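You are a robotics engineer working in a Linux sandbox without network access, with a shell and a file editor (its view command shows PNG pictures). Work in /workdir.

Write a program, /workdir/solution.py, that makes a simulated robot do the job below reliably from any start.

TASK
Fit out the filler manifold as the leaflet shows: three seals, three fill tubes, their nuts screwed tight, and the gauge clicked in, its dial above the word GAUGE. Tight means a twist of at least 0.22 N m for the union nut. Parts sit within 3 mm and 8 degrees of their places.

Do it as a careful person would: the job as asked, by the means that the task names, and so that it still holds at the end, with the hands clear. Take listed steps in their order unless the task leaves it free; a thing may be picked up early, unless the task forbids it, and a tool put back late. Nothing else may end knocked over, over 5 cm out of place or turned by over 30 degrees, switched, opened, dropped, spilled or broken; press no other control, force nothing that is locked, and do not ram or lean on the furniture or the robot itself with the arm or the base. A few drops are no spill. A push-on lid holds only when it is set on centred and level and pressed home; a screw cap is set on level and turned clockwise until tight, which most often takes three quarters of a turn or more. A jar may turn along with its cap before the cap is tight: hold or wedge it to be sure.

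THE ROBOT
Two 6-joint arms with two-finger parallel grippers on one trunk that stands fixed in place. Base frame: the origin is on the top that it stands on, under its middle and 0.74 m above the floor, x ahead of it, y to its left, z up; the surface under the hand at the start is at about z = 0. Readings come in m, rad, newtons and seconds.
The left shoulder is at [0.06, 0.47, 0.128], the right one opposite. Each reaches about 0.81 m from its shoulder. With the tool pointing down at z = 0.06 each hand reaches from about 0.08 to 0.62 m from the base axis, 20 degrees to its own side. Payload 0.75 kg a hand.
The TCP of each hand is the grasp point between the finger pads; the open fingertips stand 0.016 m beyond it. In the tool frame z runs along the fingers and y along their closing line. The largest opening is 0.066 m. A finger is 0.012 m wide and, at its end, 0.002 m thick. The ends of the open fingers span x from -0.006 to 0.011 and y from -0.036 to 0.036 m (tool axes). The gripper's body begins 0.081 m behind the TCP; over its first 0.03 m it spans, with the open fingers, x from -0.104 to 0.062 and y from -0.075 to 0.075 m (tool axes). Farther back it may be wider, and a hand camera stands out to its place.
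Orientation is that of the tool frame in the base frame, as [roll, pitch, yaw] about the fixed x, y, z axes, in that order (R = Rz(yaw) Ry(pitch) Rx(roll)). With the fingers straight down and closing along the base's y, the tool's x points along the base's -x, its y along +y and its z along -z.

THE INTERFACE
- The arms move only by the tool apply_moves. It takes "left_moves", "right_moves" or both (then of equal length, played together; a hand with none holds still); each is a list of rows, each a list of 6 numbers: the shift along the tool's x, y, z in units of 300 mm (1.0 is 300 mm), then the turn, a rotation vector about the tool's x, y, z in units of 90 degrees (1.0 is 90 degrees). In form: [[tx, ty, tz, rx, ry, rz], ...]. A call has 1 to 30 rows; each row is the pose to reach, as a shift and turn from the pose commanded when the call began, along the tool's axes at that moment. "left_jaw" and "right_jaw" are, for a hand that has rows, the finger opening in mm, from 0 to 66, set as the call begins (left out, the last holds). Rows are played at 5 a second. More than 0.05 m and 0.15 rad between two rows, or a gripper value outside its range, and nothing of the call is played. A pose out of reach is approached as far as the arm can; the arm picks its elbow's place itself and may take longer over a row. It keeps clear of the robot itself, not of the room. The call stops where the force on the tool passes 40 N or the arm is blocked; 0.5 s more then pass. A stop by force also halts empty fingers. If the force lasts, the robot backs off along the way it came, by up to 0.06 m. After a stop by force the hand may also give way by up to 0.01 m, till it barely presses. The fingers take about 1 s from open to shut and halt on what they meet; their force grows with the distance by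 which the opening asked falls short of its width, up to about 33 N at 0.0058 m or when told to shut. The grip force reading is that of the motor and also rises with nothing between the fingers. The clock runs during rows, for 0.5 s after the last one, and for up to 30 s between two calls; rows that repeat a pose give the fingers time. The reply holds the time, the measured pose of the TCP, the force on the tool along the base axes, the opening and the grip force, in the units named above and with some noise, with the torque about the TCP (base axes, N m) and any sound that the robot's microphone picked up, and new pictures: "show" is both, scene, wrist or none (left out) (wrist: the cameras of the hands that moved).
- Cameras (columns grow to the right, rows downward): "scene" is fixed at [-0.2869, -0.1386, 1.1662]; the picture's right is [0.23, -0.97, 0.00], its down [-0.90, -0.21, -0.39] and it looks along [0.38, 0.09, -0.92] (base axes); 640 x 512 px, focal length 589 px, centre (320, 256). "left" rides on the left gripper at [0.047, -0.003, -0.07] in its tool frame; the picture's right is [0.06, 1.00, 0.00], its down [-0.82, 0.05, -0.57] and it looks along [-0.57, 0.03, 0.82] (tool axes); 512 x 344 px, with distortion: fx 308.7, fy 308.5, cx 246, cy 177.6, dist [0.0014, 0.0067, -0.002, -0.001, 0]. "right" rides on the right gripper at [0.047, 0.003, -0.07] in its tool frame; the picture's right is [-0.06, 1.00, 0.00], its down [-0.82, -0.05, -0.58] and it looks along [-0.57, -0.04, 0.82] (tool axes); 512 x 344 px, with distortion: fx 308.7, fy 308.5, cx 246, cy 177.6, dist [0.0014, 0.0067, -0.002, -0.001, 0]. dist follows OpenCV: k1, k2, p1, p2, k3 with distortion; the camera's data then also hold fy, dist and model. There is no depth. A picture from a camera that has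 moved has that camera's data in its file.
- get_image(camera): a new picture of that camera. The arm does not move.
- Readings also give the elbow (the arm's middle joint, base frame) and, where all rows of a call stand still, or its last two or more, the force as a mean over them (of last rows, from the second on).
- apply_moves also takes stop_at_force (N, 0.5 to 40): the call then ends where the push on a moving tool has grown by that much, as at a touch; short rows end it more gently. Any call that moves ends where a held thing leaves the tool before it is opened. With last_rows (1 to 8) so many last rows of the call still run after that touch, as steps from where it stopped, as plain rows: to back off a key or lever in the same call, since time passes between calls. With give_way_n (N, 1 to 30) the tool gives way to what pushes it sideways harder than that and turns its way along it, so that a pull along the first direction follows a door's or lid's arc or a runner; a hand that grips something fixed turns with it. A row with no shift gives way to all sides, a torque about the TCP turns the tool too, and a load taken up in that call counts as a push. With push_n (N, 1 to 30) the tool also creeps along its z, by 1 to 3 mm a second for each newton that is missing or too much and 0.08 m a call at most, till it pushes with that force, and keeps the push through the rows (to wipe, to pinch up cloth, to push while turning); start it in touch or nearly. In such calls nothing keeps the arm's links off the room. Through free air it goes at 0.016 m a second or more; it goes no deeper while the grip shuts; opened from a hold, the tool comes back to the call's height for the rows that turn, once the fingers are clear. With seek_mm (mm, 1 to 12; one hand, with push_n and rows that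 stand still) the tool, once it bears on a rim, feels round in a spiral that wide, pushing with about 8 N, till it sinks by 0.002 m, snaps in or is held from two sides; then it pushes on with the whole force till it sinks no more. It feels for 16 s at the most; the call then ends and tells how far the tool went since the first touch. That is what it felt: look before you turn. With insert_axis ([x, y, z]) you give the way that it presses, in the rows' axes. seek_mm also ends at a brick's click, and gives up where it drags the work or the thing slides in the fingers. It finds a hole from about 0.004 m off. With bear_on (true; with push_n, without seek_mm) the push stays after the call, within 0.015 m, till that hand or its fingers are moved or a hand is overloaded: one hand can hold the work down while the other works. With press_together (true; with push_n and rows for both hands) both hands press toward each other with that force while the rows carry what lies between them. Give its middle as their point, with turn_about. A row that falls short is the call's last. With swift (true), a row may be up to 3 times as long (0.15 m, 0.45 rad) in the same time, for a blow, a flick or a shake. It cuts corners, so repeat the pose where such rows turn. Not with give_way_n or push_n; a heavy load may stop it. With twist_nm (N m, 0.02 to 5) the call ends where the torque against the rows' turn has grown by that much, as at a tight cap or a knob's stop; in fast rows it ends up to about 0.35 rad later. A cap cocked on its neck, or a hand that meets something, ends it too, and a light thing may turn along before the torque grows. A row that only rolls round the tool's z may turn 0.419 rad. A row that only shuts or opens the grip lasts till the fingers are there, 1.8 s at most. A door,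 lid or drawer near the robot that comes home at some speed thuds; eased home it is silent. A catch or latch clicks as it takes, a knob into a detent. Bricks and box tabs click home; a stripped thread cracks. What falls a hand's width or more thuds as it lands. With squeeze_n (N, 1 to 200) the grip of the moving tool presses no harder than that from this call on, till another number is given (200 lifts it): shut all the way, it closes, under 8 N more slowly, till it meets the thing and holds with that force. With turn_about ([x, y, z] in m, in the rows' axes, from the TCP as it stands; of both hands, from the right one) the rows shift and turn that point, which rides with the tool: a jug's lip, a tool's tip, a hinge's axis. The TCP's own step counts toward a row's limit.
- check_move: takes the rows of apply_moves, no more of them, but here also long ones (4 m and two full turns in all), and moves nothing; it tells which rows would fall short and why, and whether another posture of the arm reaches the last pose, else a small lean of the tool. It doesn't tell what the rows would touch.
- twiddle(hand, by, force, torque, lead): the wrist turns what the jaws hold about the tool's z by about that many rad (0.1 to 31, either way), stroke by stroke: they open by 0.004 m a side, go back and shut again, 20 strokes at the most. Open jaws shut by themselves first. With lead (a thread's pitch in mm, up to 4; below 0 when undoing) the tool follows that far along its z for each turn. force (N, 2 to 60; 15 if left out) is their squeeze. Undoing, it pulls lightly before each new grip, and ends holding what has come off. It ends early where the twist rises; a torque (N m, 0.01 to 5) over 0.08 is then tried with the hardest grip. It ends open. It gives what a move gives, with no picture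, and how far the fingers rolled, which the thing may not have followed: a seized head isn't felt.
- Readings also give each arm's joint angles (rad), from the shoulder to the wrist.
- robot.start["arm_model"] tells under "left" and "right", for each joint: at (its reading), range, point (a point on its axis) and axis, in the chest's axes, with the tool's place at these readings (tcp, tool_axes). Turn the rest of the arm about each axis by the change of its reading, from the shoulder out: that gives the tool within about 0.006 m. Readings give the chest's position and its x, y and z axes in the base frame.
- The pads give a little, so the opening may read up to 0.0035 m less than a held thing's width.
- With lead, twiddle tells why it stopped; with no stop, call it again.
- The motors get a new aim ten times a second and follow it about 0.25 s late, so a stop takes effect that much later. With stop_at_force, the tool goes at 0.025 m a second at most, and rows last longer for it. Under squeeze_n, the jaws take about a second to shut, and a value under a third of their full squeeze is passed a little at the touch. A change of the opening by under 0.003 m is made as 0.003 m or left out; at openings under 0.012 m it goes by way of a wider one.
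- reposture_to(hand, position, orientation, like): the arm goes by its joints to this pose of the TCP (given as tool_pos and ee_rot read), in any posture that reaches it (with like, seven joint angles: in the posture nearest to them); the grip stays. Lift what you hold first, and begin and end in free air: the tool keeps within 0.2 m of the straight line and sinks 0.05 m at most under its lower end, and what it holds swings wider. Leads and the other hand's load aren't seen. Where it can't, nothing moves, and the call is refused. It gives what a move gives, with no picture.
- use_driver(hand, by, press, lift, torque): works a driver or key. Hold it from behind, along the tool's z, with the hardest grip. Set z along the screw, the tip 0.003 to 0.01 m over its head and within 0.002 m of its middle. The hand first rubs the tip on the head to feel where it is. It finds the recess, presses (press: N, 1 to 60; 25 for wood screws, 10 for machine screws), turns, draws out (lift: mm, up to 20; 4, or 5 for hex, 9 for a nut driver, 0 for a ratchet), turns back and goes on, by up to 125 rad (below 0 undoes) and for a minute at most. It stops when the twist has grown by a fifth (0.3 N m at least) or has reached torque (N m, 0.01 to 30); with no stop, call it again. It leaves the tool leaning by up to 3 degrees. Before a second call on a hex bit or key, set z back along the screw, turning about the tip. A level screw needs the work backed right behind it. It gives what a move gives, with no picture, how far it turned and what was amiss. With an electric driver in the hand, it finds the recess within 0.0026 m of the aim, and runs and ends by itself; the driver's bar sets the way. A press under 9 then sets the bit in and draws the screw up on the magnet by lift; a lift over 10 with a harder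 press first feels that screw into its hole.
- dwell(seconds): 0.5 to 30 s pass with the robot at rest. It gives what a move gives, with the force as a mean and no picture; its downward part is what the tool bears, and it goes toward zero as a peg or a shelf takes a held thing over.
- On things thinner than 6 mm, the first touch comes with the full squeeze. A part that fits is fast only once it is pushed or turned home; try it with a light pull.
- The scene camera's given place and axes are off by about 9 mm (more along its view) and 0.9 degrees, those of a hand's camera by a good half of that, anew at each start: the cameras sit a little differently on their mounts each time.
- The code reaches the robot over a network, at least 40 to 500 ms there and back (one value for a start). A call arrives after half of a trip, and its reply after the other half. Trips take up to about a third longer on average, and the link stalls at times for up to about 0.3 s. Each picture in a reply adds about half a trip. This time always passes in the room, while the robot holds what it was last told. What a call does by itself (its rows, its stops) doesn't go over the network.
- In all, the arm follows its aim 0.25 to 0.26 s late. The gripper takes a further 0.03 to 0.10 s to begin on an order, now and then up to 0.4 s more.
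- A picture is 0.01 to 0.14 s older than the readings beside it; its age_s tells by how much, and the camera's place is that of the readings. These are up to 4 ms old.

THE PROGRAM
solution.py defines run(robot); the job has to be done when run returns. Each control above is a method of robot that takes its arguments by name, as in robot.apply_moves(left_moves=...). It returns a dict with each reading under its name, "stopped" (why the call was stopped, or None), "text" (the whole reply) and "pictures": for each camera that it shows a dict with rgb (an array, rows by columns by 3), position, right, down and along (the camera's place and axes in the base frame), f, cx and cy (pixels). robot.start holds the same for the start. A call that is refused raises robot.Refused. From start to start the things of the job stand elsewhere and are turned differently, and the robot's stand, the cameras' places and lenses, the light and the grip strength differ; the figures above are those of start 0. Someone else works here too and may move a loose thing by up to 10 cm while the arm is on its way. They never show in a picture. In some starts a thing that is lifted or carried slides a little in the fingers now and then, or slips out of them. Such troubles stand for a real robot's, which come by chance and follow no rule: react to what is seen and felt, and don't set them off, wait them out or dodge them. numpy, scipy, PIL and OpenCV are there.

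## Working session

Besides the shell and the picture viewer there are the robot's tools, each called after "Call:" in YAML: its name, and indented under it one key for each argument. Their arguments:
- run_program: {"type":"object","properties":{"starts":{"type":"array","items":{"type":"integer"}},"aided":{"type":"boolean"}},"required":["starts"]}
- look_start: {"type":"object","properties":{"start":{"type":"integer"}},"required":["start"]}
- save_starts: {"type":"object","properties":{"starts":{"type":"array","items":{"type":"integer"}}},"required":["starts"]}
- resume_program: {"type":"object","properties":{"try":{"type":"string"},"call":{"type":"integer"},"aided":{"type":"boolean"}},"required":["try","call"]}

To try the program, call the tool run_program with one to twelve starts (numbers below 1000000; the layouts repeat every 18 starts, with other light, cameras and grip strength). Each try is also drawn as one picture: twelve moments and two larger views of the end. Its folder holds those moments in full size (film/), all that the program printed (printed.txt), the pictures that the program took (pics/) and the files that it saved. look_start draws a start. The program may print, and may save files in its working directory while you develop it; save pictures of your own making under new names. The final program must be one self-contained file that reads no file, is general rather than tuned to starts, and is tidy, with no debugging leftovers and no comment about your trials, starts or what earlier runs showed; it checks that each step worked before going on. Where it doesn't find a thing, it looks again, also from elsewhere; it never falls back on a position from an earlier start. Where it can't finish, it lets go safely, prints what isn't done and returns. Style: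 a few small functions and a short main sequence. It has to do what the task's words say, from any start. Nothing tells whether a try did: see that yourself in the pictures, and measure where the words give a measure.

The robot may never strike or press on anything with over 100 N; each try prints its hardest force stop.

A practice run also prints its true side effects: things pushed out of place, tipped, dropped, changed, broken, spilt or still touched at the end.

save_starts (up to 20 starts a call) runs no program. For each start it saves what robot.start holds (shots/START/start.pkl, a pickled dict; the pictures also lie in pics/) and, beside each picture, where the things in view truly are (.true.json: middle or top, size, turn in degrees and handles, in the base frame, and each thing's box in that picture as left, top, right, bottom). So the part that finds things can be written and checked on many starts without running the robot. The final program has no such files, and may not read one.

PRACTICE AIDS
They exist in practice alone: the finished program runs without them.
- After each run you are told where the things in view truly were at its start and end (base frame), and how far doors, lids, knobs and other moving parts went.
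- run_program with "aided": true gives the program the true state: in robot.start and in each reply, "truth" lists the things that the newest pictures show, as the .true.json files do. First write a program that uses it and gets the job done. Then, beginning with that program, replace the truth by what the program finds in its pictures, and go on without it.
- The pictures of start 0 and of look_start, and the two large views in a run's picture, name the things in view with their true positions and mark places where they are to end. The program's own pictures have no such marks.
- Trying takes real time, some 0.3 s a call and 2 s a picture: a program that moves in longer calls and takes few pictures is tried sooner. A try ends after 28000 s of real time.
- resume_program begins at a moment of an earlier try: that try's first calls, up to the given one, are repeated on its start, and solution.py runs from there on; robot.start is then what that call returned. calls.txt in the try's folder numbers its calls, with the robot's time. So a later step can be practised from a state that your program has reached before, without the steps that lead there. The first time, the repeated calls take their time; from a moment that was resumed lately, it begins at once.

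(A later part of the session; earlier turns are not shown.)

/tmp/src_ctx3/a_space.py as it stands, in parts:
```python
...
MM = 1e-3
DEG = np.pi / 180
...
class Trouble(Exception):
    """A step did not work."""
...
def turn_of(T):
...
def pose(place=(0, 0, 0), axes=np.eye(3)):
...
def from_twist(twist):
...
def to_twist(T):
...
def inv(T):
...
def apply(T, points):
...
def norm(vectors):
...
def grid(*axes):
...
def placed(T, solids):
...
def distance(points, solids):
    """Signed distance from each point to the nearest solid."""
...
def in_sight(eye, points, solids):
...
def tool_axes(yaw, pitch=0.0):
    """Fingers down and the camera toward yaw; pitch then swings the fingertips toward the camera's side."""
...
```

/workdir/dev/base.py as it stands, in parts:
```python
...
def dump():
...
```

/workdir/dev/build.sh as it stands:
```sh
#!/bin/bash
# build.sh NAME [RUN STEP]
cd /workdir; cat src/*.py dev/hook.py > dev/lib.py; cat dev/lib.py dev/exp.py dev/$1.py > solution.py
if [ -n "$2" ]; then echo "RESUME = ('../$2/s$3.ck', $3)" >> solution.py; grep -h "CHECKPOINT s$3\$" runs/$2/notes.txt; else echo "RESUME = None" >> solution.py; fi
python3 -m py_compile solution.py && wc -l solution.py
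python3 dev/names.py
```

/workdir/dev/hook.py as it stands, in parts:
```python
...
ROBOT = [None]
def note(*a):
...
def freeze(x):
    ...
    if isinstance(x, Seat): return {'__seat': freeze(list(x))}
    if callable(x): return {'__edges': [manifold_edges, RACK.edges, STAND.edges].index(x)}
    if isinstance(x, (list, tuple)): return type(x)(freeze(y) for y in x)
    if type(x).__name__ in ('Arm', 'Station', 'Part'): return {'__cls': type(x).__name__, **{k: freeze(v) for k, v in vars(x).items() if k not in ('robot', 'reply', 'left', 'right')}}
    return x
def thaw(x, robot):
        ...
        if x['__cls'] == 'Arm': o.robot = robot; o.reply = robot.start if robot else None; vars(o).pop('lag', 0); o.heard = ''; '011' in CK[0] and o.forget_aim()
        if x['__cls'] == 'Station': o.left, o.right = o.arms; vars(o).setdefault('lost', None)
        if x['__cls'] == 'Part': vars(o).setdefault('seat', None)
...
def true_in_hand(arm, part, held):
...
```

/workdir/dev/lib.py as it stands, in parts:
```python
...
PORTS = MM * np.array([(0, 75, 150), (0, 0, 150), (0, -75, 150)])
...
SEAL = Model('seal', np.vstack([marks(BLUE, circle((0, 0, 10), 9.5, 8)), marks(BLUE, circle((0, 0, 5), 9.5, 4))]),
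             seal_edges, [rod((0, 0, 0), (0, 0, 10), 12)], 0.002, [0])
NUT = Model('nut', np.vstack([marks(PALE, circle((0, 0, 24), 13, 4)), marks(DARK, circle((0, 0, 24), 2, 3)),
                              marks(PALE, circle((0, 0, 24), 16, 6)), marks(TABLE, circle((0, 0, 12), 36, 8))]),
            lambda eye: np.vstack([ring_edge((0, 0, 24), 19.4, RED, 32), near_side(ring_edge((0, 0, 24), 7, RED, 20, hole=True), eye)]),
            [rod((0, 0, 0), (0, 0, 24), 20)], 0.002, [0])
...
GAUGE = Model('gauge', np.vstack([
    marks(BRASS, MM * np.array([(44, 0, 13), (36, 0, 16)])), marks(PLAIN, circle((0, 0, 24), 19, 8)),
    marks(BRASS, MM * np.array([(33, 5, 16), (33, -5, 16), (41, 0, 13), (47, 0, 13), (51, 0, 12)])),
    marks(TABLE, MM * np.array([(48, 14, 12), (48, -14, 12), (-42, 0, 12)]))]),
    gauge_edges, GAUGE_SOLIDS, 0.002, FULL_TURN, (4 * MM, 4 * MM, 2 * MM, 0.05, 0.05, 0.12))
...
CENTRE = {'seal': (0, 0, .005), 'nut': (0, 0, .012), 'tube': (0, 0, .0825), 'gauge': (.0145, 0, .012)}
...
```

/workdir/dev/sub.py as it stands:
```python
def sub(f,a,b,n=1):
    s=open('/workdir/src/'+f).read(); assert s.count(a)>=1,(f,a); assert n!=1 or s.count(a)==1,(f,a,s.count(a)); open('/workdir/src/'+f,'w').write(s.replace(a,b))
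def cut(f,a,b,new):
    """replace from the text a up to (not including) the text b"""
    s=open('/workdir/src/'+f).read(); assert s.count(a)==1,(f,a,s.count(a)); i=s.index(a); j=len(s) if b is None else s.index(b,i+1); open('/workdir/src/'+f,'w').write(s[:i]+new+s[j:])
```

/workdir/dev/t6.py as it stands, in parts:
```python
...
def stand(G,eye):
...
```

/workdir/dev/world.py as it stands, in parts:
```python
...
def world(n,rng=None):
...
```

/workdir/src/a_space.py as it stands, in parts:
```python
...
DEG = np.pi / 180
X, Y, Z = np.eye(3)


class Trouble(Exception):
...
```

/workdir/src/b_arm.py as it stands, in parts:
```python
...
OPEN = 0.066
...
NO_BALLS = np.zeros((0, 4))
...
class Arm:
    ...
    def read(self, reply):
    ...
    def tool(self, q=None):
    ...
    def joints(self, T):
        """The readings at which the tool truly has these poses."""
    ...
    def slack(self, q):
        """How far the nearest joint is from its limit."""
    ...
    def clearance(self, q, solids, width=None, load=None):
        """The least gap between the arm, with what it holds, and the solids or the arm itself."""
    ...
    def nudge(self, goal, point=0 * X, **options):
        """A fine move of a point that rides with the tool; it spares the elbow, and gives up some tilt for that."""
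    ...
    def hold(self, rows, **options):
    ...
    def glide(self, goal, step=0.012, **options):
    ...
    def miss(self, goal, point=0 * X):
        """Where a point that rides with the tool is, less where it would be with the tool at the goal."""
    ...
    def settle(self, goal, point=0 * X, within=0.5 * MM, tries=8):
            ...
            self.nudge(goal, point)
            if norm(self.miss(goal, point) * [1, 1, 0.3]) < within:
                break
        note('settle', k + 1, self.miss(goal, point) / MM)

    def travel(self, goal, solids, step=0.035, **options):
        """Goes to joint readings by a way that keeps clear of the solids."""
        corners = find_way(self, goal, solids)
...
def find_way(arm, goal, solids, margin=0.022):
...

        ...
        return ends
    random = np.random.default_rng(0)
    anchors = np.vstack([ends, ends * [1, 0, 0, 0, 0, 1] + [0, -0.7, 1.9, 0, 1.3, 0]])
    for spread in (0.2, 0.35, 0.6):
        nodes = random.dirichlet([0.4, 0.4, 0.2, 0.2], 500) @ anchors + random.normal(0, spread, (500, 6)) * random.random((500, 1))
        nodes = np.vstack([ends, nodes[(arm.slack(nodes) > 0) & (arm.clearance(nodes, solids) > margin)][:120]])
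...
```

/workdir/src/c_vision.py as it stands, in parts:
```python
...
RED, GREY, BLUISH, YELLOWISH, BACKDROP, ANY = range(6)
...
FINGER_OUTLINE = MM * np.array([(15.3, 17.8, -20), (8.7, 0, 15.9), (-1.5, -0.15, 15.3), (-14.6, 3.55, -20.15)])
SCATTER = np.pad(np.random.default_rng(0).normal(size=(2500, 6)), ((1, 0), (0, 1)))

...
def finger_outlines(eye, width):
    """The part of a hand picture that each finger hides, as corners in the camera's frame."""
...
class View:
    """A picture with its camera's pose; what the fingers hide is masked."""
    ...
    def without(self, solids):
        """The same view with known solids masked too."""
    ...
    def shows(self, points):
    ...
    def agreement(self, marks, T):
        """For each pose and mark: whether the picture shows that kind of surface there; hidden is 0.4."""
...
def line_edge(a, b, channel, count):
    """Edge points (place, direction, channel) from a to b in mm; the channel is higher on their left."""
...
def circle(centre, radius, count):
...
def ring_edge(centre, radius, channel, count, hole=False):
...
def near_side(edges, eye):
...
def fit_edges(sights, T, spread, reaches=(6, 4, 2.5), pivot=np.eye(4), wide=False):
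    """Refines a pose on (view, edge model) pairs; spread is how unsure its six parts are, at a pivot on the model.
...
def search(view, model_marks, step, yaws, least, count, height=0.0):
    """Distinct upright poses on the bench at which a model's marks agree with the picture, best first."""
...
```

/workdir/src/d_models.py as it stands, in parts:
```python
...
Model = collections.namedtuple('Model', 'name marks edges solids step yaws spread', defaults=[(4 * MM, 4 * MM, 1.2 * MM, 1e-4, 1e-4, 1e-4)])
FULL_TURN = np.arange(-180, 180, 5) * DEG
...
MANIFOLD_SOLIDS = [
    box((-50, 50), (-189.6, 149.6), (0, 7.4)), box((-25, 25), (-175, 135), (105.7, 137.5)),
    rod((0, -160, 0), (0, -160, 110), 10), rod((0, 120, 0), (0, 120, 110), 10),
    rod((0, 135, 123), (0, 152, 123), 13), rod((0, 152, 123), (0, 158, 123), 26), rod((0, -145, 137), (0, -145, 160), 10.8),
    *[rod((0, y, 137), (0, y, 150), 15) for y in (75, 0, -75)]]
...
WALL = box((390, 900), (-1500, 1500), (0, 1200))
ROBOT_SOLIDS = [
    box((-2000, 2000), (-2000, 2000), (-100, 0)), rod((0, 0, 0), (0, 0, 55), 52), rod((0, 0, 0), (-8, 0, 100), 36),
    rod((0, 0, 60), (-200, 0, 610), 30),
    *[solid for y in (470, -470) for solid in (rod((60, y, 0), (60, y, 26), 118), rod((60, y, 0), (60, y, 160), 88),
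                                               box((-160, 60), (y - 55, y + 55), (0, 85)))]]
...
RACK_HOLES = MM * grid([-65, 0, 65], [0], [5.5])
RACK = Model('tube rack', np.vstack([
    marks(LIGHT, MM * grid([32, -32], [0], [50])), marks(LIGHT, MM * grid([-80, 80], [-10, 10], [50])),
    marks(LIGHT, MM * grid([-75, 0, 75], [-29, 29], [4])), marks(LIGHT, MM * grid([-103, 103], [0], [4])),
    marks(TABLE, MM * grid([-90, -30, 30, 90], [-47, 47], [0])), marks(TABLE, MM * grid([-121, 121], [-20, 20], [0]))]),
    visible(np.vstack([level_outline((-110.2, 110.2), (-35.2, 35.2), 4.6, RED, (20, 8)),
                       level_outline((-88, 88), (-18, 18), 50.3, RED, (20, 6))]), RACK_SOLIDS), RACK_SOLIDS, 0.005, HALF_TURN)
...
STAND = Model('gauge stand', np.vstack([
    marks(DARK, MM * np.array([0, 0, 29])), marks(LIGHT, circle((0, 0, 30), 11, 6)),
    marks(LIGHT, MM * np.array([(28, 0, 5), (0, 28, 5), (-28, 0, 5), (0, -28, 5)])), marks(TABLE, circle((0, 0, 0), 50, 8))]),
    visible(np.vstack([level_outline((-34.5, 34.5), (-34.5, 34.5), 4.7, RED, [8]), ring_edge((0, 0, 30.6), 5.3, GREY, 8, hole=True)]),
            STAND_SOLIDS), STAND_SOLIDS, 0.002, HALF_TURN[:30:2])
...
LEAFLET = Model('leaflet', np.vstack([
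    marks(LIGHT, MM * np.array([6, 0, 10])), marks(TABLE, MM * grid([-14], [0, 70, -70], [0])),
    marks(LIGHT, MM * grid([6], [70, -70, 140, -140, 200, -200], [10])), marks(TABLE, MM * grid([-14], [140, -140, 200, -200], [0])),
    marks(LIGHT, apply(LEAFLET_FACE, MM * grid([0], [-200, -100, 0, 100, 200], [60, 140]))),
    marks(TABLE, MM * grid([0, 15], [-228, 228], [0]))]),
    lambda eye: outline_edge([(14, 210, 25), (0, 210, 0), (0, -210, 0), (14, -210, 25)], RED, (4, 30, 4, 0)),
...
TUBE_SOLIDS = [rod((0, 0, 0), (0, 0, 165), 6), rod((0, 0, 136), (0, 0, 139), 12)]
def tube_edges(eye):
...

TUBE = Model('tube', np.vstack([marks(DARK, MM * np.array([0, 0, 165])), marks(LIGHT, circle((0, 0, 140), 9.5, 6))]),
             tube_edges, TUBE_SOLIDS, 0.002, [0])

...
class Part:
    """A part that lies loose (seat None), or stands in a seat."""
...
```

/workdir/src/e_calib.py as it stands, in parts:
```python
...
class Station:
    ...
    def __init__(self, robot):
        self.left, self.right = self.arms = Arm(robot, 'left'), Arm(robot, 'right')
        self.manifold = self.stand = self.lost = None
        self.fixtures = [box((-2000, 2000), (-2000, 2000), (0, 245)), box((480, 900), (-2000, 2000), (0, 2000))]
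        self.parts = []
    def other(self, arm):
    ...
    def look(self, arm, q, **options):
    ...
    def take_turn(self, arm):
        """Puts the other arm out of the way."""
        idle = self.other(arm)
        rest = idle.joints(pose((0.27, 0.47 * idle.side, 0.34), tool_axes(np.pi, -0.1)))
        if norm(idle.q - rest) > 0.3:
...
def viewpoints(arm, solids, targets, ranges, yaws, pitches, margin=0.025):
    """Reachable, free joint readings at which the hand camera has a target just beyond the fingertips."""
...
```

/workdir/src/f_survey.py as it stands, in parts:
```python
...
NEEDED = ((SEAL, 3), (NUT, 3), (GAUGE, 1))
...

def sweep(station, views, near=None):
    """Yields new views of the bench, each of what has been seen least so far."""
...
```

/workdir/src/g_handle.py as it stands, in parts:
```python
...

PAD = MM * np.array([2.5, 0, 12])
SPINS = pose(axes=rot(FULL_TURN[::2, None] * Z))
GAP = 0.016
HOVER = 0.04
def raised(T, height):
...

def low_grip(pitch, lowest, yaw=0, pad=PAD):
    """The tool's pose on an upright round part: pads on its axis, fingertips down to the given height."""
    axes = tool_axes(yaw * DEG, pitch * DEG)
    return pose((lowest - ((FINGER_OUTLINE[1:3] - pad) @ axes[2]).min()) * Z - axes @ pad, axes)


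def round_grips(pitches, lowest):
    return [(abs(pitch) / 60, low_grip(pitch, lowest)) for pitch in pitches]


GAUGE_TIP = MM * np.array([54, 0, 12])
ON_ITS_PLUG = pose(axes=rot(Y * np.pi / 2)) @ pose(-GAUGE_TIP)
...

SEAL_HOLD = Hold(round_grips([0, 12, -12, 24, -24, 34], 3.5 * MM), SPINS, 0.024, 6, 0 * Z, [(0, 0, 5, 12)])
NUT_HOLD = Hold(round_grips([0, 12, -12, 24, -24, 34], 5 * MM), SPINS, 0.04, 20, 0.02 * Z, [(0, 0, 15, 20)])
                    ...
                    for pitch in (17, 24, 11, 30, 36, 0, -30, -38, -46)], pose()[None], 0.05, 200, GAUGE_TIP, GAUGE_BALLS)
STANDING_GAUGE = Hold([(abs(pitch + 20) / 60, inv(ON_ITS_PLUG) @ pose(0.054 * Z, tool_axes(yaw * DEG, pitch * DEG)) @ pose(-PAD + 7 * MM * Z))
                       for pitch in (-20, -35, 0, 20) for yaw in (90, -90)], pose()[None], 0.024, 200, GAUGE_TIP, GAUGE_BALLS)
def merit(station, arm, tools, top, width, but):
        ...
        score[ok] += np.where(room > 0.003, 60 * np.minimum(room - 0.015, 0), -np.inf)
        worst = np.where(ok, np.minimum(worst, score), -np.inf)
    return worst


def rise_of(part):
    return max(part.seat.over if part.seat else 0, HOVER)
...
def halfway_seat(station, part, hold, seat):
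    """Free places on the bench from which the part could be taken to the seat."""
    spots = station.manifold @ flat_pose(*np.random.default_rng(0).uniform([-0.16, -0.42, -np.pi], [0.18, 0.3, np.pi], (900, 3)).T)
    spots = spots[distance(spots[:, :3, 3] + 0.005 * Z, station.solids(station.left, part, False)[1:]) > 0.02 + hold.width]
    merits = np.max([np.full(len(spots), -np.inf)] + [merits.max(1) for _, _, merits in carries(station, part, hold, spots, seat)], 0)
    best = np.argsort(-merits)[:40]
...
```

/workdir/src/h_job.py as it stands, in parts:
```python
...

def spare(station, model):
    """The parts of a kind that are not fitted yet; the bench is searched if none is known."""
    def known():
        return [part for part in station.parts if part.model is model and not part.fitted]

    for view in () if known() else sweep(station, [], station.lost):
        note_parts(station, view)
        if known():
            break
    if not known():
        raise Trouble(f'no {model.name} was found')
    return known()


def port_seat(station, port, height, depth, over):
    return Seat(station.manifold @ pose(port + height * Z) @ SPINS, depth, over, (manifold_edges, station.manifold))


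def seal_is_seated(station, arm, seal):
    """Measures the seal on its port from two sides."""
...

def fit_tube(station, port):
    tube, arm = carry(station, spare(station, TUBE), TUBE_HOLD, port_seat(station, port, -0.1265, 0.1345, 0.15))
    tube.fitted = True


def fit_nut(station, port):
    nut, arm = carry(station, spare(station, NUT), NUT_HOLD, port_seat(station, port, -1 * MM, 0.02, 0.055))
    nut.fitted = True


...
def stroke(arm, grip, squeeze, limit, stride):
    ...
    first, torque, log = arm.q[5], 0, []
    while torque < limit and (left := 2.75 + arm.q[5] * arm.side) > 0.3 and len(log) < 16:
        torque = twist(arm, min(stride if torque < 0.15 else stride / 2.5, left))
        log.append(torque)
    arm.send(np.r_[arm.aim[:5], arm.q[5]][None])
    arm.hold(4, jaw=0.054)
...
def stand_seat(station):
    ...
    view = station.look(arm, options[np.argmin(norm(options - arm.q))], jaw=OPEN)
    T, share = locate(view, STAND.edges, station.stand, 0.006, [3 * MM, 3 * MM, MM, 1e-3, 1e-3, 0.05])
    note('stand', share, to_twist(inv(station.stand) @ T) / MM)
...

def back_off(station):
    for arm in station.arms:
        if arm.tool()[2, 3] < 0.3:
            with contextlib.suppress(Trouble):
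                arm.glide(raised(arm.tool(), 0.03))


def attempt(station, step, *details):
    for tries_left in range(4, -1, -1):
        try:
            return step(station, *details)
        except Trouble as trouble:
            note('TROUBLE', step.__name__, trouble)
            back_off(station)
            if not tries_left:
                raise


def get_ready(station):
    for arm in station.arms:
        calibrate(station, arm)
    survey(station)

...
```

View /workdir/v/m.png

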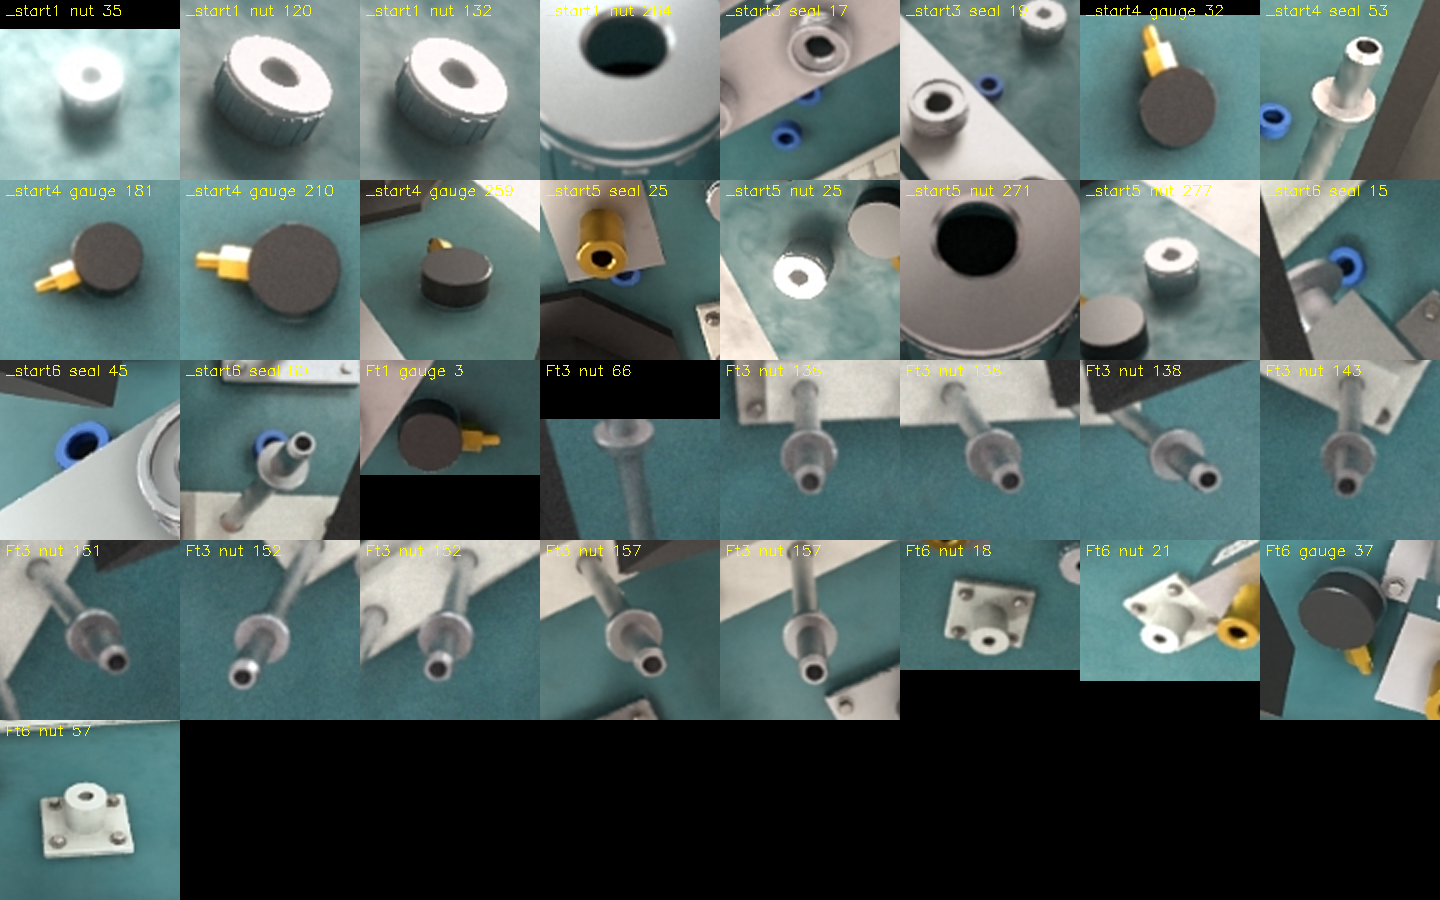

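```bash
cd /workdir; python3 - <<'E'
import sys; sys.path.insert(0,'dev')
from sub import *
sub('a_space.py',"X, Y, Z = np.eye(3)\n","X, Y, Z = np.eye(3)\nRANDOM = np.random.default_rng(0)\n")
sub('c_vision.py',"np.random.default_rng(0).normal","RANDOM.normal")
sub('b_arm.py',"    random = np.random.default_rng(0)\n","")
sub('b_arm.py',"nodes = random.dirichlet([0.4, 0.4, 0.2, 0.2], 500) @ anchors + random.normal(0, spread, (500, 6)) * random.random((500, 1))","nodes = RANDOM.dirichlet([0.4, 0.4, 0.2, 0.2], 500) @ anchors + RANDOM.normal(0, spread, (500, 6)) * RANDOM.random((500, 1))")
sub('b_arm.py',"""            if norm(self.miss(goal, point) * [1, 1, 0.3]) < within:
                break
        note('settle', k + 1, self.miss(goal, point) / MM)
""","""            if norm(self.miss(goal, point) * [1, 1, 0.3]) < within:
                break
        note('settle', k + 1, self.miss(goal, point) / MM)
        if norm(self.miss(goal, point)) > 5 * MM:
            raise Trouble(f'the {self.name} arm fell short')
""")
sub('e_calib.py',"""        self.manifold = self.stand = self.lost = None
""","""        self.manifold = self.rack = self.stand = self.lost = None
        self.busy, self.mishaps = self.left, []
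""")
sub('e_calib.py',"""        idle = self.other(arm)
""","""        self.busy, idle = arm, self.other(arm)
""")
cut('f_survey.py','def sweep(',None,'''def sweep(station, views, near=None, count=16):
    """Yields new views of the bench, each of what has been seen least so far."""
    cells = apply(station.manifold, grid(np.arange(-0.27, 0.33, 0.025), np.arange(-0.55, 0.5, 0.025), [0.01]))
    hiding = placed(station.manifold, MANIFOLD_SOLIDS) + ROBOT_SOLIDS[1:]
    cells = cells[distance(cells, hiding) > 0.005]
    worth = np.ones(len(cells)) if near is None else 0.03 + np.exp(-(norm((cells - near)[:, :2]) / 0.12) ** 2)

    def seen(view):
        close = view.shows(cells) & (norm(cells - view.camera[:3, 3]) < 0.52)
        close[close] = in_sight(view.camera[:3, 3], cells[close], hiding)
        return close

    for _ in range(count):
        for view in views:
            worth[seen(view)] *= 0.3
        choices = []
        for arm in station.arms:
            targets = cells[RANDOM.choice(len(cells), 14, p=worth / worth.sum())]
            options = viewpoints(arm, station.solids(arm, other_arm=False), targets, (0.33, 0.42), FULL_TURN[::6], np.array([0, 25, 45]) * DEG)
            for q in RANDOM.permutation(options)[:40]:
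                gain = worth @ seen(View(arm.pictures[0], arm.tool(q) @ arm.eye, finger_outlines(arm.eye, OPEN)))
                choices.append((gain / (1 + 0.12 * norm(q - arm.q)) * (1 if arm is station.busy else 0.75), arm, q))
        _, arm, q = max(choices, key=lambda choice: choice[0])
        station.take_turn(arm)
        views = [station.look(arm, q, jaw=OPEN)]
        yield views[0]


def find_fixtures(station, views):
    """Finds the leaflet, the rack and the stand, and from then on plans round them."""
    found, known = {}, placed(station.manifold, MANIFOLD_SOLIDS + [WALL])
    for view in sweep(station, list(views)):
        views.append(view)
        for model in (LEAFLET, RACK, STAND):
            masked = known + ROBOT_SOLIDS[1:]
            if model.name not in found and search(view.without(masked), model.marks, model.step, model.yaws, 0.64, 1):
                T = find_fixture(model, views[-14:], masked)
                if T is not None:
                    found[model.name], known = T, known + placed(T, model.solids)
        note('survey', list(found))
        if len(found) == 3:
            station.fixtures, station.rack, station.stand = known, found[RACK.name], found[STAND.name]
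            return
    raise Trouble('the leaflet, the tube rack or the gauge stand was not found')


def find_loose_parts(station, views=(), count=16):
    """Searches the bench until all loose parts are known, first where one was last lost."""
    def complete():
        return all(sum(part.model is model for part in station.parts) >= needed for model, needed in NEEDED)

    for view in views:
        note_parts(station, view)
    for view in () if complete() else sweep(station, views, station.lost, count):
        note_parts(station, view)
        note('parts', [part.model.name for part in station.parts])
        if complete():
            break


def survey(station):
    views = [View(picture, arm.tool(q) @ arm.eye, finger_outlines(arm.eye, OPEN))
             for arm in station.arms for picture, (q, _, _) in zip(arm.pictures, arm.sightings)]
    find_fixtures(station, views)
    station.parts = [Part(TUBE, T, Seat(T @ SPINS, 0.045, 0.065, (RACK.edges, station.rack))) for T in station.rack @ pose(RACK_HOLES)]
    find_loose_parts(station, views)


''')
sub('d_models.py','''TUBE = Model('tube',''','''def whole_tube_edges(eye):
    side = 6 * np.cross(Z, eye) / np.hypot(*eye[:2])
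    low = np.vstack([near_side(ring_edge((0, 0, 1), 6, ANY, 28), eye),
                     *[line_edge(way * side + 3 * Z, way * side + 70 * Z, ANY, 10) for way in (1, -1)]])
    hidden = distance(eye + (low[:, :3] - eye) * ((eye[2] - 0.1375) / (eye[2] - low[:, 2:3])), TUBE_SOLIDS[1:]) < 0.7 * MM
    return np.vstack([tube_edges(eye), low[~hidden]])


TUBE = Model('tube',''')
sub('d_models.py',"tube_edges, TUBE_SOLIDS, 0.002, [0])","tube_edges, TUBE_SOLIDS, 0.002, [0], (3 * MM, 3 * MM, 0.4 * MM, 1e-4, 1e-4, 1e-4))")

cut('g_handle.py','def low_grip(','GAUGE_TIP =','''def low_grip(pitch, lowest, yaw=0, pad=PAD):
    """The tool's pose on an upright round part: pads on its axis, fingertips down to the given height."""
    axes = tool_axes(yaw * DEG, pitch * DEG)
    return pose((lowest - ((FINGER_END - pad) @ axes[2]).min()) * Z - axes @ pad, axes)


def round_grips(pitches, lowest, extra_cost=0):
    return [(abs(pitch) / 60 + extra_cost, low_grip(pitch, lowest)) for pitch in pitches]


''')
sub('g_handle.py',"PAD = MM * np.array([2.5, 0, 12])\n","PAD = MM * np.array([2.5, 0, 12])\nFINGER_END = MM * np.array([(-6, 0, 16), (8.7, 0, 16)])\n")
cut('g_handle.py','SEAL_HOLD =','STANDING_GAUGE =','''PITCHES = (0, 12, -12, 24, -24, 34, -34, -46)

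SEAL_HOLD = Hold(round_grips(PITCHES, 3 * MM), SPINS, 0.024, 6, 0 * Z, [(0, 0, 5, 12)])
NUT_HOLD = Hold(round_grips(PITCHES, 4 * MM) + round_grips(PITCHES, 11 * MM, 0.3), SPINS, 0.04, 20, 0.02 * Z, [(0, 0, 15, 20)])
TUBE_HOLD = Hold(round_grips((0, 12, 45, 55, 65), 0.1425), SPINS, 0.012, 200, 0 * Z, [(0, 0, z, 7) for z in range(5, 140, 15)])
LYING_GAUGE = Hold([(abs(pitch - 20) / 150 + abs(yaw) / 80, low_grip(pitch, 3.5 * MM, yaw + 180 * (pitch < 0), PAD - 7 * MM * Z))
                    for pitch in (17, 24, 11, 30, 36, 0, -30, -38, -46) for yaw in (0, 18, -18, 36, -36)],
                   pose()[None], 0.05, 200, GAUGE_TIP, GAUGE_BALLS)
''')
sub('g_handle.py','''        worst = np.where(ok, np.minimum(worst, score), -np.inf)
    return worst
''','''        worst = np.where(ok, np.minimum(worst, score), -np.inf)
    for T in station.mishaps:
        worst -= 0.5 * np.exp(-(norm(turn_of(inv(T) @ tools)) / 0.4) ** 2) * (norm(tools[:, :2, 3] - T[:2, 3]) < 0.03)
    return worst
''')
sub('g_handle.py',"np.random.default_rng(0).uniform([-0.16, -0.42, -np.pi], [0.18, 0.3, np.pi], (900, 3))","RANDOM.uniform([-0.16, -0.42, -np.pi], [0.18, 0.3, np.pi], (900, 3))")
cut('g_handle.py','HOPS =',None,'''HOPS = np.vstack([0 * X, 0 * X, circle((0, 0, 0), 2.2, 5)[[0, 2, 4, 1, 3]]])


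def look_again(station, part, hold, view):
    """Corrects a part's place from a close view, and gives how far it was off; a part that is gone is forgotten."""
    spread = [1.2 * MM, 2 * MM, 2 * MM, 0.15, 0.01, 0.01] if hold is STANDING_GAUGE else part.model.spread
    T, share, _ = fit_edges([(view, part.model.edges)], part.pose, spread, wide=True)
    agreed = 1 if part.seat else view.agreement(part.model.marks, T).mean()
    note('again', part.model.name, share, agreed, to_twist(inv(part.pose) @ T) / MM)
    if share < (0.35 if part.seat else 0.5) or agreed < 0.45:
        station.parts.remove(part)
        station.lost = part.pose[:3, 3]
        note_parts(station, view)
        raise Trouble(f'the {part.model.name} is not where it was')
    moved, part.pose = norm(T[:3, 3] - part.pose[:3, 3]), T
    return moved


def holds(arm, hold):
    return -0.006 < arm.width - hold.width < 0.004


def drift(station, view, seat, held_solids=()):
    """How far from its known place the hand camera sees the seat."""
    if seat.landmark is None:
        return 0 * X
    edges, T = seat.landmark
    mouth = inv(T) @ pose(seat.poses[0, :3, 3] + seat.depth * Z)
    others = [solid for part in station.parts if norm(part.pose[:3, 3] - T[:3, 3]) > 5 * MM for solid in part.solids()]
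    view = view.without(others + list(held_solids))
    seen, share, covariance = fit_edges([(view, edges)], T, [2 * MM, 2 * MM, 1.5 * MM, 0.01, 0.01, 0.01], (8, 4, 2.5), mouth)
    note('drift', share, (seen @ mouth - T @ mouth)[:3, 3] / MM, np.sqrt(np.diag(covariance))[:3] / MM)
    return (seen @ mouth - T @ mouth)[:3, 3] * (share > 0.45)


def sink(arm, put, tip, until, step=3.5 * MM):
    """Lowers the held part in short steps; says whether it got down to that height above its place."""
    stalls = 0
    while stalls < 2 and (height := arm.miss(put, tip)[2]) > until:
        arm.nudge(raised(put, height - step), tip, push=1)
        stalls = stalls + 1 if arm.miss(put, tip)[2] > height - step / 4 else 0
        note('  sink', arm.miss(put, tip) / MM, arm.reply[arm.name + '_ft_force'])
    return stalls < 2


class Carry:
    """One arm's hold on one part; held is the part's pose in the tool's frame."""

    def __init__(self, station, arm, part, hold):
        self.station, self.arm, self.part, self.hold = station, arm, part, hold
        self.opening, self.held = min(hold.width + GAP, OPEN), None

    def take(self, grip):
        station, arm, part = self.station, self.arm, self.part
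        station.take_turn(arm)
        for _ in range(3):
            view = station.look(arm, arm.joints(raised(part.pose @ grip, HOVER)), jaw=self.opening)
            if look_again(station, part, self.hold, view) < 0.006:
                break
        note_parts(station, view)
        if np.isinf(merit(station, arm, part.pose @ grip[None], rise_of(part), self.opening, part)[0]):
            raise Trouble(f'something is in the way of the {part.model.name}')
        arm.glide(raised(part.pose @ grip, 0.02), rest=2, show='wrist')
        look_again(station, part, self.hold, arm.view())
        arm.glide(raised(part.pose @ grip, 0.006))
        arm.settle(part.pose @ grip, PAD, 0.8 * MM, 5)
        arm.hold(8, jaw=0, squeeze_n=self.hold.squeeze)
        note('shut', arm.width, arm.miss(part.pose @ grip, PAD) / MM)
        if not holds(arm, self.hold):
            arm.hold(6, jaw=self.opening)
            raise Trouble(f'the fingers missed the {part.model.name}')
        # The pads centre and square the part; only what lies in their plane stays as it was.
        off = to_twist(pose(-PAD) @ inv(arm.tool()) @ part.pose @ grip @ pose(PAD)) * [1, 0, 1, 0, 1, 0]
        self.held = pose(PAD) @ from_twist(off) @ pose(-PAD) @ inv(grip)
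        station.parts.remove(part)

    def measure(self, edges):
        """The part's pose in the tool's frame as the newest picture shows it."""
        arm, held = self.arm, self.held
        if not holds(arm, self.hold):
            raise Trouble(f'the {self.part.model.name} slipped out')
        spread = [3 * MM, 0.7 * MM, 3 * MM, 0.015, 0.05, 0.015]
        fits = [fit_edges([(arm.view(), edges)], arm.tool() @ held, spread, (8, 4, 2.5), inv(held) @ pose(PAD), wide) for wide in (False, True)]
        T, share, _ = fits[int(fits[1][1] > fits[0][1] + 0.03)]
        note('in hand', [round(float(f[1]), 2) for f in fits], to_twist(pose(-PAD) @ inv(arm.tool()) @ T @ inv(held) @ pose(PAD)) / MM, 'w', arm.width, 'TRUE', true_in_hand(arm, self.part, inv(arm.tool()) @ T), keep(arm, self.part, held))
        return inv(arm.tool()) @ T if share > 0.4 else held

    def sight_tip(self, over):
        """Measures a held tube beside its seat, where its far end shows against the bare bench."""
        station, arm = self.station, self.arm
        tools = pose(np.vstack([circle((0, 0, 0), radius, 12) for radius in (50, 70, 90, 120)])) @ over
        eyes, tips = (tools @ arm.eye)[:, None, :3, 3], (tools @ self.held)[:, None, :3, 3]
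        behind = tips + (tips - eyes) * tips[..., 2:] / (eyes - tips)[..., 2:] * np.linspace(0, 1, 12)[:, None]
        q, solids = arm.joints(tools), station.solids(arm)
        bare = np.minimum(distance(behind, solids[1:]).min(1), 0.02)
        good = (arm.slack(q) > 0.03) & (arm.clearance(q, solids) > 0.012)
        station.look(arm, q[np.argmax(np.where(good, 100 * bare - norm(q - arm.joints(over)), -np.inf))])
        self.held = self.measure(whole_tube_edges)
        return self.measure(tube_edges)

    def aim(self, seat, goal):
        """Brings the part over the seat and measures both; gives the tool's pose at which it would be home."""
        station, arm, balls = self.station, self.arm, MM * np.array(self.hold.balls)
        for _ in range(3):
            arm.load = np.c_[apply(self.held, balls[:, :3]), balls[:, 3]]
            before = self.sight_tip(raised(goal @ inv(self.held), seat.over)) if self.part.model is TUBE else self.held
            view = station.look(arm, arm.joints(raised(goal @ inv(self.held), seat.over)))
            now = self.measure(self.part.model.edges)
            if self.part.model is not TUBE:
                self.held = now
            slide = to_twist(pose(-PAD) @ now @ inv(before) @ pose(PAD))
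            if norm(slide[:3]) < 2 * MM and norm(slide[3:]) < 2.5 * DEG:
                break
            self.held = now
        return pose(drift(station, view, seat, placed(arm.tool() @ self.held, self.part.model.solids))) @ goal @ inv(self.held)

    def set_in(self, seat, goal):
        """Lowers the part into the seat, trying round about where it lands on the rim; gives the tool's pose at home."""
        arm = self.arm
        for hop in HOPS:
            put = pose(hop) @ self.aim(seat, goal)
            tip = apply(self.held, self.hold.tip[None])[0]
            arm.glide(raised(put, seat.depth + 8 * MM))
            arm.settle(raised(put, seat.depth + 3.5 * MM), tip, 0.6 * MM, 6)
            if not seat.depth:
                arm.nudge(raised(put, -2 * MM), tip, push=2)
                return put
            if sink(arm, put, tip, seat.depth - 8 * MM):
                break
            note('landed on the rim', hop / MM)
            arm.glide(raised(arm.tool(), 0.012))
        else:
            raise Trouble(f'the {self.part.model.name} did not go in')
        for height in np.arange(seat.depth - 0.02, 0.005, -0.02):
            upright = pose((goal @ inv(put @ self.held))[:3, 3] * (1 - height / seat.depth) * 0) @ put
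            arm.glide(raised(upright, height), step=0.005, push=1)
            note('  down', arm.miss(put, tip) / MM, arm.reply[arm.name + '_ft_force'])
            if arm.miss(put, tip)[2] > height + 0.008:
                raise Trouble(f'the {self.part.model.name} stuck on its way in')
        sink(arm, put, tip, -1 * MM)
        note('down', arm.miss(put, tip) / MM)
        return put

    def let_go(self):
        self.station.parts.append(self.part)
        self.arm.load = NO_BALLS
        self.arm.hold(5, jaw=min(self.hold.width + GAP * 0.75, OPEN))
        self.arm.glide(raised(self.arm.tool(), HOVER - 0.005), rest=2, show='wrist')

    def put_back(self, height):
        """Draws the part up to a height and returns it to where it was taken."""
        self.arm.glide(raised(self.arm.tool(), max(height - (self.arm.tool() @ self.held)[2, 3], 0)), step=0.006)
        self.set_in(self.part.seat or Seat(self.part.pose[None], 0, HOVER, None), self.part.pose)
        self.let_go()


def carry(station, parts, hold, seat, finish=None):
    """Takes one of the parts to the seat, and gives it and the arm, which ends just above it."""
    plan = plan_carry(station, parts, hold, seat)
    if plan is None:
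        halfway = halfway_seat(station, parts[0], hold, seat)
        if plan_carry(station, parts, hold, halfway) is None:
            raise Trouble(f'no arm can take the {parts[0].model.name}')
        carry(station, parts, hold, halfway)[0].seat = None
        return carry(station, parts, hold, seat, finish)
    part, arm, grip, goal = plan
    job = Carry(station, arm, part, hold)
    job.take(grip)
    try:
        arm.glide(raised(arm.tool(), rise_of(part)))
        put = job.set_in(seat, goal)
        if finish:
            finish(arm, put)
    except Trouble as trouble:
        note('carry trouble', trouble, arm.width)
        station.lost = arm.tool()[:3, 3]
        station.mishaps.append(arm.tool())
        arm.hold(4, show='wrist')
        arm.view()
        if holds(arm, hold):
            job.put_back(max(part.pose[2, 3] + rise_of(part), goal[2, 3] + seat.over))
        raise
    part.pose, part.seat = goal, seat
    job.let_go()
    return part, arm


''')
sub('g_handle.py','''            upright = pose((goal @ inv(put @ self.held))[:3, 3] * (1 - height / seat.depth) * 0) @ put
            arm.glide(raised(upright, height), step=0.005, push=1)
''','''            arm.glide(raised(put, height), step=0.005, push=1)
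''')
cut('h_job.py','def spare(','def seal_is_seated(','''def spare(station, model):
    """The parts of a kind that are not fitted yet; the bench is searched for any that have gone."""
    def known():
        return [part for part in station.parts if part.model is model and not part.fitted]

    find_loose_parts(station, count=4 if known() else 16)
    if not known():
        raise Trouble(f'no {model.name} was found')
    return known()


def port_seat(station, port, height, depth, over):
    return Seat(station.manifold @ pose(port + height * Z) @ SPINS, depth, over, (manifold_edges, station.manifold))


''')
cut('h_job.py','def fit_tube(','def fit_nut(','''def fit_tube(station, port):
    seat = port_seat(station, port, -0.1265, 0.1345, 0.147)._replace(landmark=(seal_top_edges, station.manifold @ pose(port - 2 * MM * Z)))
    tube, arm = carry(station, spare(station, TUBE), TUBE_HOLD, seat)
    T, share, _ = fit_edges([(arm.view(), tube_edges)], tube.pose, [2 * MM] * 3 + [1e-4] * 3, wide=True)
    note('tube home?', share, to_twist(inv(tube.pose) @ T) / MM)
    tube.fitted = True


''')
sub('h_job.py',"""    while torque < limit and (left := 2.75 + arm.q[5] * arm.side) > 0.3 and len(log) < 16:
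        torque = twist(arm, min(stride if torque < 0.15 else stride / 2.5, left))
        log.append(torque)
""","""    while torque < limit and (left := 2.75 + arm.q[5] * arm.side) > 0.3 and len(log) < 16:
        torque = twist(arm, min(stride if torque < 0.15 else stride / 2.5, left))
        log.append((torque, round(norm(arm.miss(grip, PAD * Z)[:2]) / MM, 1)))
""")
sub('h_job.py',"    T, share = locate(view, STAND.edges, station.stand, 0.006, [3 * MM, 3 * MM, MM, 1e-3, 1e-3, 0.05])","    T, share, _ = fit_edges([(view, STAND.edges)], station.stand, [3 * MM, 3 * MM, MM, 1e-3, 1e-3, 0.05], wide=True)")
cut('h_job.py','def back_off(','def get_ready(','''def back_off(station):
    """Frees the busy hand and lifts it clear."""
    arm = station.busy
    station.mishaps.append(arm.tool())
    arm.load = NO_BALLS
    with contextlib.suppress(Trouble):
        arm.hold(5, jaw=min(arm.width + GAP / 2, OPEN))
        arm.glide(raised(arm.tool(), 0.03 * (arm.tool()[2, 3] < 0.3)))


def attempt(station, step, *details):
    for tries_left in range(5, -1, -1):
        try:
            return step(station, *details)
        except Trouble as trouble:
            note('TROUBLE', step.__name__, trouble)
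            back_off(station)
            if not tries_left:
                raise


''')
s=open('dev/hook.py').read()
s=s.replace("[manifold_edges, RACK.edges, STAND.edges]","[manifold_edges, RACK.edges, STAND.edges, seal_top_edges]")
s=s.replace("if k not in ('robot', 'reply', 'left', 'right')","if k not in ('robot', 'reply', 'left', 'right', 'busy')")
s=s.replace("vars(o).setdefault('lost', None)","vars(o).setdefault('lost', None); vars(o).setdefault('mishaps', []); o.busy = o.left")
s+='''def keep(arm, part, held):
    with open('held.pkl', 'ab') as f: pickle.dump((ROBOT[0].n, part.model.name, held), f)
    return ''
'''
open('dev/hook.py','w').write(s)
E
dev/build.sh full; (python3 dev/p1.py 0 1 2 3 5 6 9 > v/a.txt & python3 dev/p1.py 10 13 14 15 17 > v/b.txt; wait); cat v/a.txt v/b.txt
```

```text
1632 solution.py
0 s(374,-33) 0.0r>-0.6r0 s(85,-97) 0.0r>-0.7r0 s(102,-197) 0.0r>-0.7r0 n(91,-310) 0.0r>-0.2r0 n(201,-285) 0.0r>-0.2r0 n(15,-246) 0.0r>-0.2r0 g(285,-469) -0.1r>-0.3r10 T-0.2l12/-0.8l45/-0.8l45 T-0.2l12/-0.8l45/-0.8l45 T-0.2l12/-0.8l45/-0.8l45 4s
1 s(11,93) -0.2l>-0.8l12 s(59,63) -0.2l>-0.8l12 s(296,189) 0.0l>-0.7l0 n(246,-269) 0.0r>-0.2r0 n(139,-18) -1.1r>-1.1r23 n(37,-169) 0.0r>-0.2r0 g(310,-137) -infr>-inf0 3s
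2 s(81,121) 0.0l>-0.7l0 s(380,160) 0.0l>-0.7l0 s(12,136) 0.0l>-0.7l0 n(336,-156) 0.0r>-0.2r0 n(360,32) 0.0l>-0.2l0 n(-1,-309) 0.0r>-0.2r0 g(99,-155) -0.0r>-0.1r23 4s
3 s(107,-157) 0.0r>-0.7r0 s(345,-229) 0.0r>-0.7r0 s(316,-184) 0.0r>-0.7r0 n(97,-326) -0.2r>-0.4r12 n(230,-323) 0.0r>-0.2r0 n(24,-185) 0.0r>-0.2r0 g(321,-468) -0.4r>-0.7r11 T-0.8l45/-0.8l45/-1.0r55 T-0.8l45/-0.8l45/-1.1r55 T-0.8l45/-0.8l45/-1.1l55 4s
5 s(174,348) 0.0l>-0.9l12 s(280,66) 0.0l>-0.8r12 s(141,-354) -0.6r>-1.1r23 n(234,-298) 0.0r>-0.2r0 n(-39,-264) 0.0r>-0.2r0 n(351,-114) 0.0r>-0.2r0 g(35,-239) -0.0r>-0.2r36 T-0.5l12/-0.8l45/-1.0r55 T-0.5l12/-0.8l45/-1.0l55 T-0.5l12/-0.8l45/-1.0l55 5s
6 s(225,190) -1.1l>-1.8l45 s(93,-41) 0.0r>-0.6l0 s(100,-223) 0.0r>-0.7r0 n(82,-141) 0.0r>-0.2r0 n(327,54) 0.0l>-0.2l0 n(330,-300) 0.0r>-0.2r0 g(272,-215) -infr>-inf0 3s
9 s(156,101) -0.1l>-0.8l0 s(174,224) 0.0l>-0.7l0 s(165,39) 0.0r>-0.6r0 n(27,-250) 0.0r>-0.3r0 n(175,-92) 0.0r>-0.3r0 n(123,-239) 0.0r>-0.3r0 g(-110,-135) -0.0r>-0.4r23 T-0.1l0/-0.2l12/-1.1l45 T-0.1l0/-0.3l12/-0.8l45 T-0.1l0/-0.2l12/-0.8l45 4s
10 s(362,-129) 0.0r>-0.7r0 s(167,-254) 0.0r>-0.7r0 s(351,-75) 0.0r>-0.6r0 n(311,95) 0.0l>-0.2l0 n(257,-291) 0.0r>-0.2r0 n(44,-238) 0.0r>-0.2r0 g(339,-250) -0.2r>-0.3r16 4s
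13 s(285,394) 0.0l>-0.7l0 s(348,197) 0.0l>-0.7l0 s(109,-6) 0.0r>-0.6l0 n(342,-155) 0.0r>-0.4r12 n(202,-429) -0.2r>-0.5r12 n(361,-10) 0.0r>-0.3r12 g(322,-74) -0.4r>-0.5r17 T-0.2l0/-0.5l12/-0.8l45 T-0.2l0/-0.4l12/-0.8l45 T-0.2l0/-0.4l12/-0.8l45 4s
14 s(12,-175) 0.0r>-0.7r0 s(275,176) -0.3l>-0.9l12 s(129,-349) -0.4r>-1.0r23 n(201,-301) 0.0r>-0.2r0 n(130,-211) 0.0r>-0.2r0 n(106,-100) 0.0r>-0.2r0 g(286,-233) -0.0r>-0.1r23 4s
15 s(42,-153) 0.0r>-0.7r0 s(128,-91) -0.2r>-0.8r12 s(65,-297) 0.0r>-0.7r0 n(204,-315) 0.0r>-0.2r0 n(187,-248) -0.2r>-0.4r0 n(422,-10) -0.2r>-0.4r12 g(210,-460) -infr>-inf0 3s
17 s(63,111) 0.0l>-0.7l0 s(370,-3) -0.1r>-0.8r0 s(351,42) 0.0l>-0.6l0 n(180,-349) 0.0r>-0.2r0 n(93,-123) 0.0r>-0.2r0 n(313,-97) 0.0r>-0.2r0 g(319,-332) -0.9r>-1.1r17 4s
```

```bash
cd /workdir; python3 - <<'E'
import sys; sys.path.insert(0,'dev')
from sub import *
cut('g_handle.py','LYING_GAUGE =','STANDING_GAUGE =','''LYING_GAUGE = Hold([(abs(pitch - 20) / 150 + abs(skew) / 80 + back / 600, low_grip(pitch, 3.5 * MM, skew + back + 180 * (pitch < 0), PAD - 7 * MM * Z))
                    for pitch in (17, 24, 11, 30, 36, 0, -20, -30, -38, -46) for skew in (0, 18, -18, 36, -36) for back in (0, 180)],
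                   pose()[None], 0.05, 200, GAUGE_TIP, GAUGE_BALLS)
''')
sub('g_handle.py',"    merits = np.max([np.full(len(spots), -np.inf)] + [merits.max(1) for _, _, merits in carries(station, part, hold, spots, seat)], 0)",
"""    plain = hold._replace(grips=sorted(hold.grips, key=lambda grip: grip[0])[:5])
    merits = np.max([np.full(len(spots), -np.inf)] + [merits.max(1) for _, _, merits in carries(station, part, plain, spots, seat)], 0)""")
E
cat > dev/p5.py <<'E'
from p1 import *
rng=np.random.default_rng(int(sys.argv[1])); res=collections.Counter()
def feasible(st,part):
    hold={'seal':SEAL_HOLD,'nut':NUT_HOLD,'gauge':LYING_GAUGE}[part.model.name]
    seat=Seat(st.stand@pose(15.6*MM*Z)@SPINS@ON_ITS_PLUG,0.015,HOVER,None) if part.model is GAUGE else port_seat(st,PORTS[rng.integers(3)],-2*MM,0,0.03)
    if plan_carry(st,[part],hold,seat): return 'direct'
    try: h=halfway_seat(st,part,hold,seat)
    except Trouble: return 'nohalf'
    return 'half' if plan_carry(st,[part],hold,h) else 'none'
if sys.argv[2]=='fixed':
    for n in (1,6,15,3,17,11):
        st=world(n,rng); t=time.time(); p=[p for p in st.parts if p.model is GAUGE][0]; st.parts=[p]; print(n,feasible(st,p),time.time()-t)
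else:
  t=time.time()
  while time.time()-t<float(sys.argv[2]):
    n=rng.integers(18); st=world(n,rng); part=st.parts[rng.integers(7)]
    if part.model is TUBE: continue
    a=rng.uniform(0,7); part.pose=pose(rng.uniform(0.03,0.1)*np.array([np.cos(a),np.sin(a),0]))@part.pose
    r={'seal':12,'nut':20,'gauge':40}[part.model.name]*MM; c=apply(part.pose,np.array([CENTRE[part.model.name]]))
    if distance(c*[1,1,0]+0.003*Z,st.solids(st.left,part,False)[1:])[0]<r+0.003: continue
    st.parts=[p for p in st.parts if not (p.model is SEAL and part.model is not SEAL) and not (p.model is NUT and part.model is GAUGE)]
    f=feasible(st,part); res[part.model.name,f]+=1
    if f in('none','nohalf'): print(n,part.model.name,f,(inv(st.manifold)@part.pose)[:2,3].round(3),part.pose[:2,3].round(3))
  print(sorted(res.items()))
E
dev/build.sh full; (python3 dev/p5.py 0 fixed > v/a.txt & python3 dev/p5.py 1 150 > v/b.txt; wait); cat v/a.txt v/b.txt
```

```text
1633 solution.py
1 half 2.0393378734588623
6 half 1.648951768875122
15 half 1.6823148727416992
3 direct 0.862529993057251
17 direct 0.8917720317840576
11 direct 1.1165084838867188
6 seal none [0.034 0.172] [0.244 0.162]
9 seal none [0.02  0.168] [0.08  0.208]
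1 seal none [0.037 0.213] [0.247 0.203]
[(('gauge', 'direct'), 34), (('gauge', 'half'), 4), (('nut', 'direct'), 172), (('seal', 'direct'), 203), (('seal', 'none'), 3)]/workdir/dev/lib.py:1152: RuntimeWarning: invalid value encountered in arccos
  note('plan', part.model.name, best, arm.name, 'pitch', np.arccos(-(part.pose @ grip)[2, 2]) / DEG, arm.joints(part.pose @ grip), arm.joints(goal @ grip))
/workdir/dev/lib.py:1152: RuntimeWarning: invalid value encountered in arccos
  note('plan', part.model.name, best, arm.name, 'pitch', np.arccos(-(part.pose @ grip)[2, 2]) / DEG, arm.joints(part.pose @ grip), arm.joints(goal @ grip))
```

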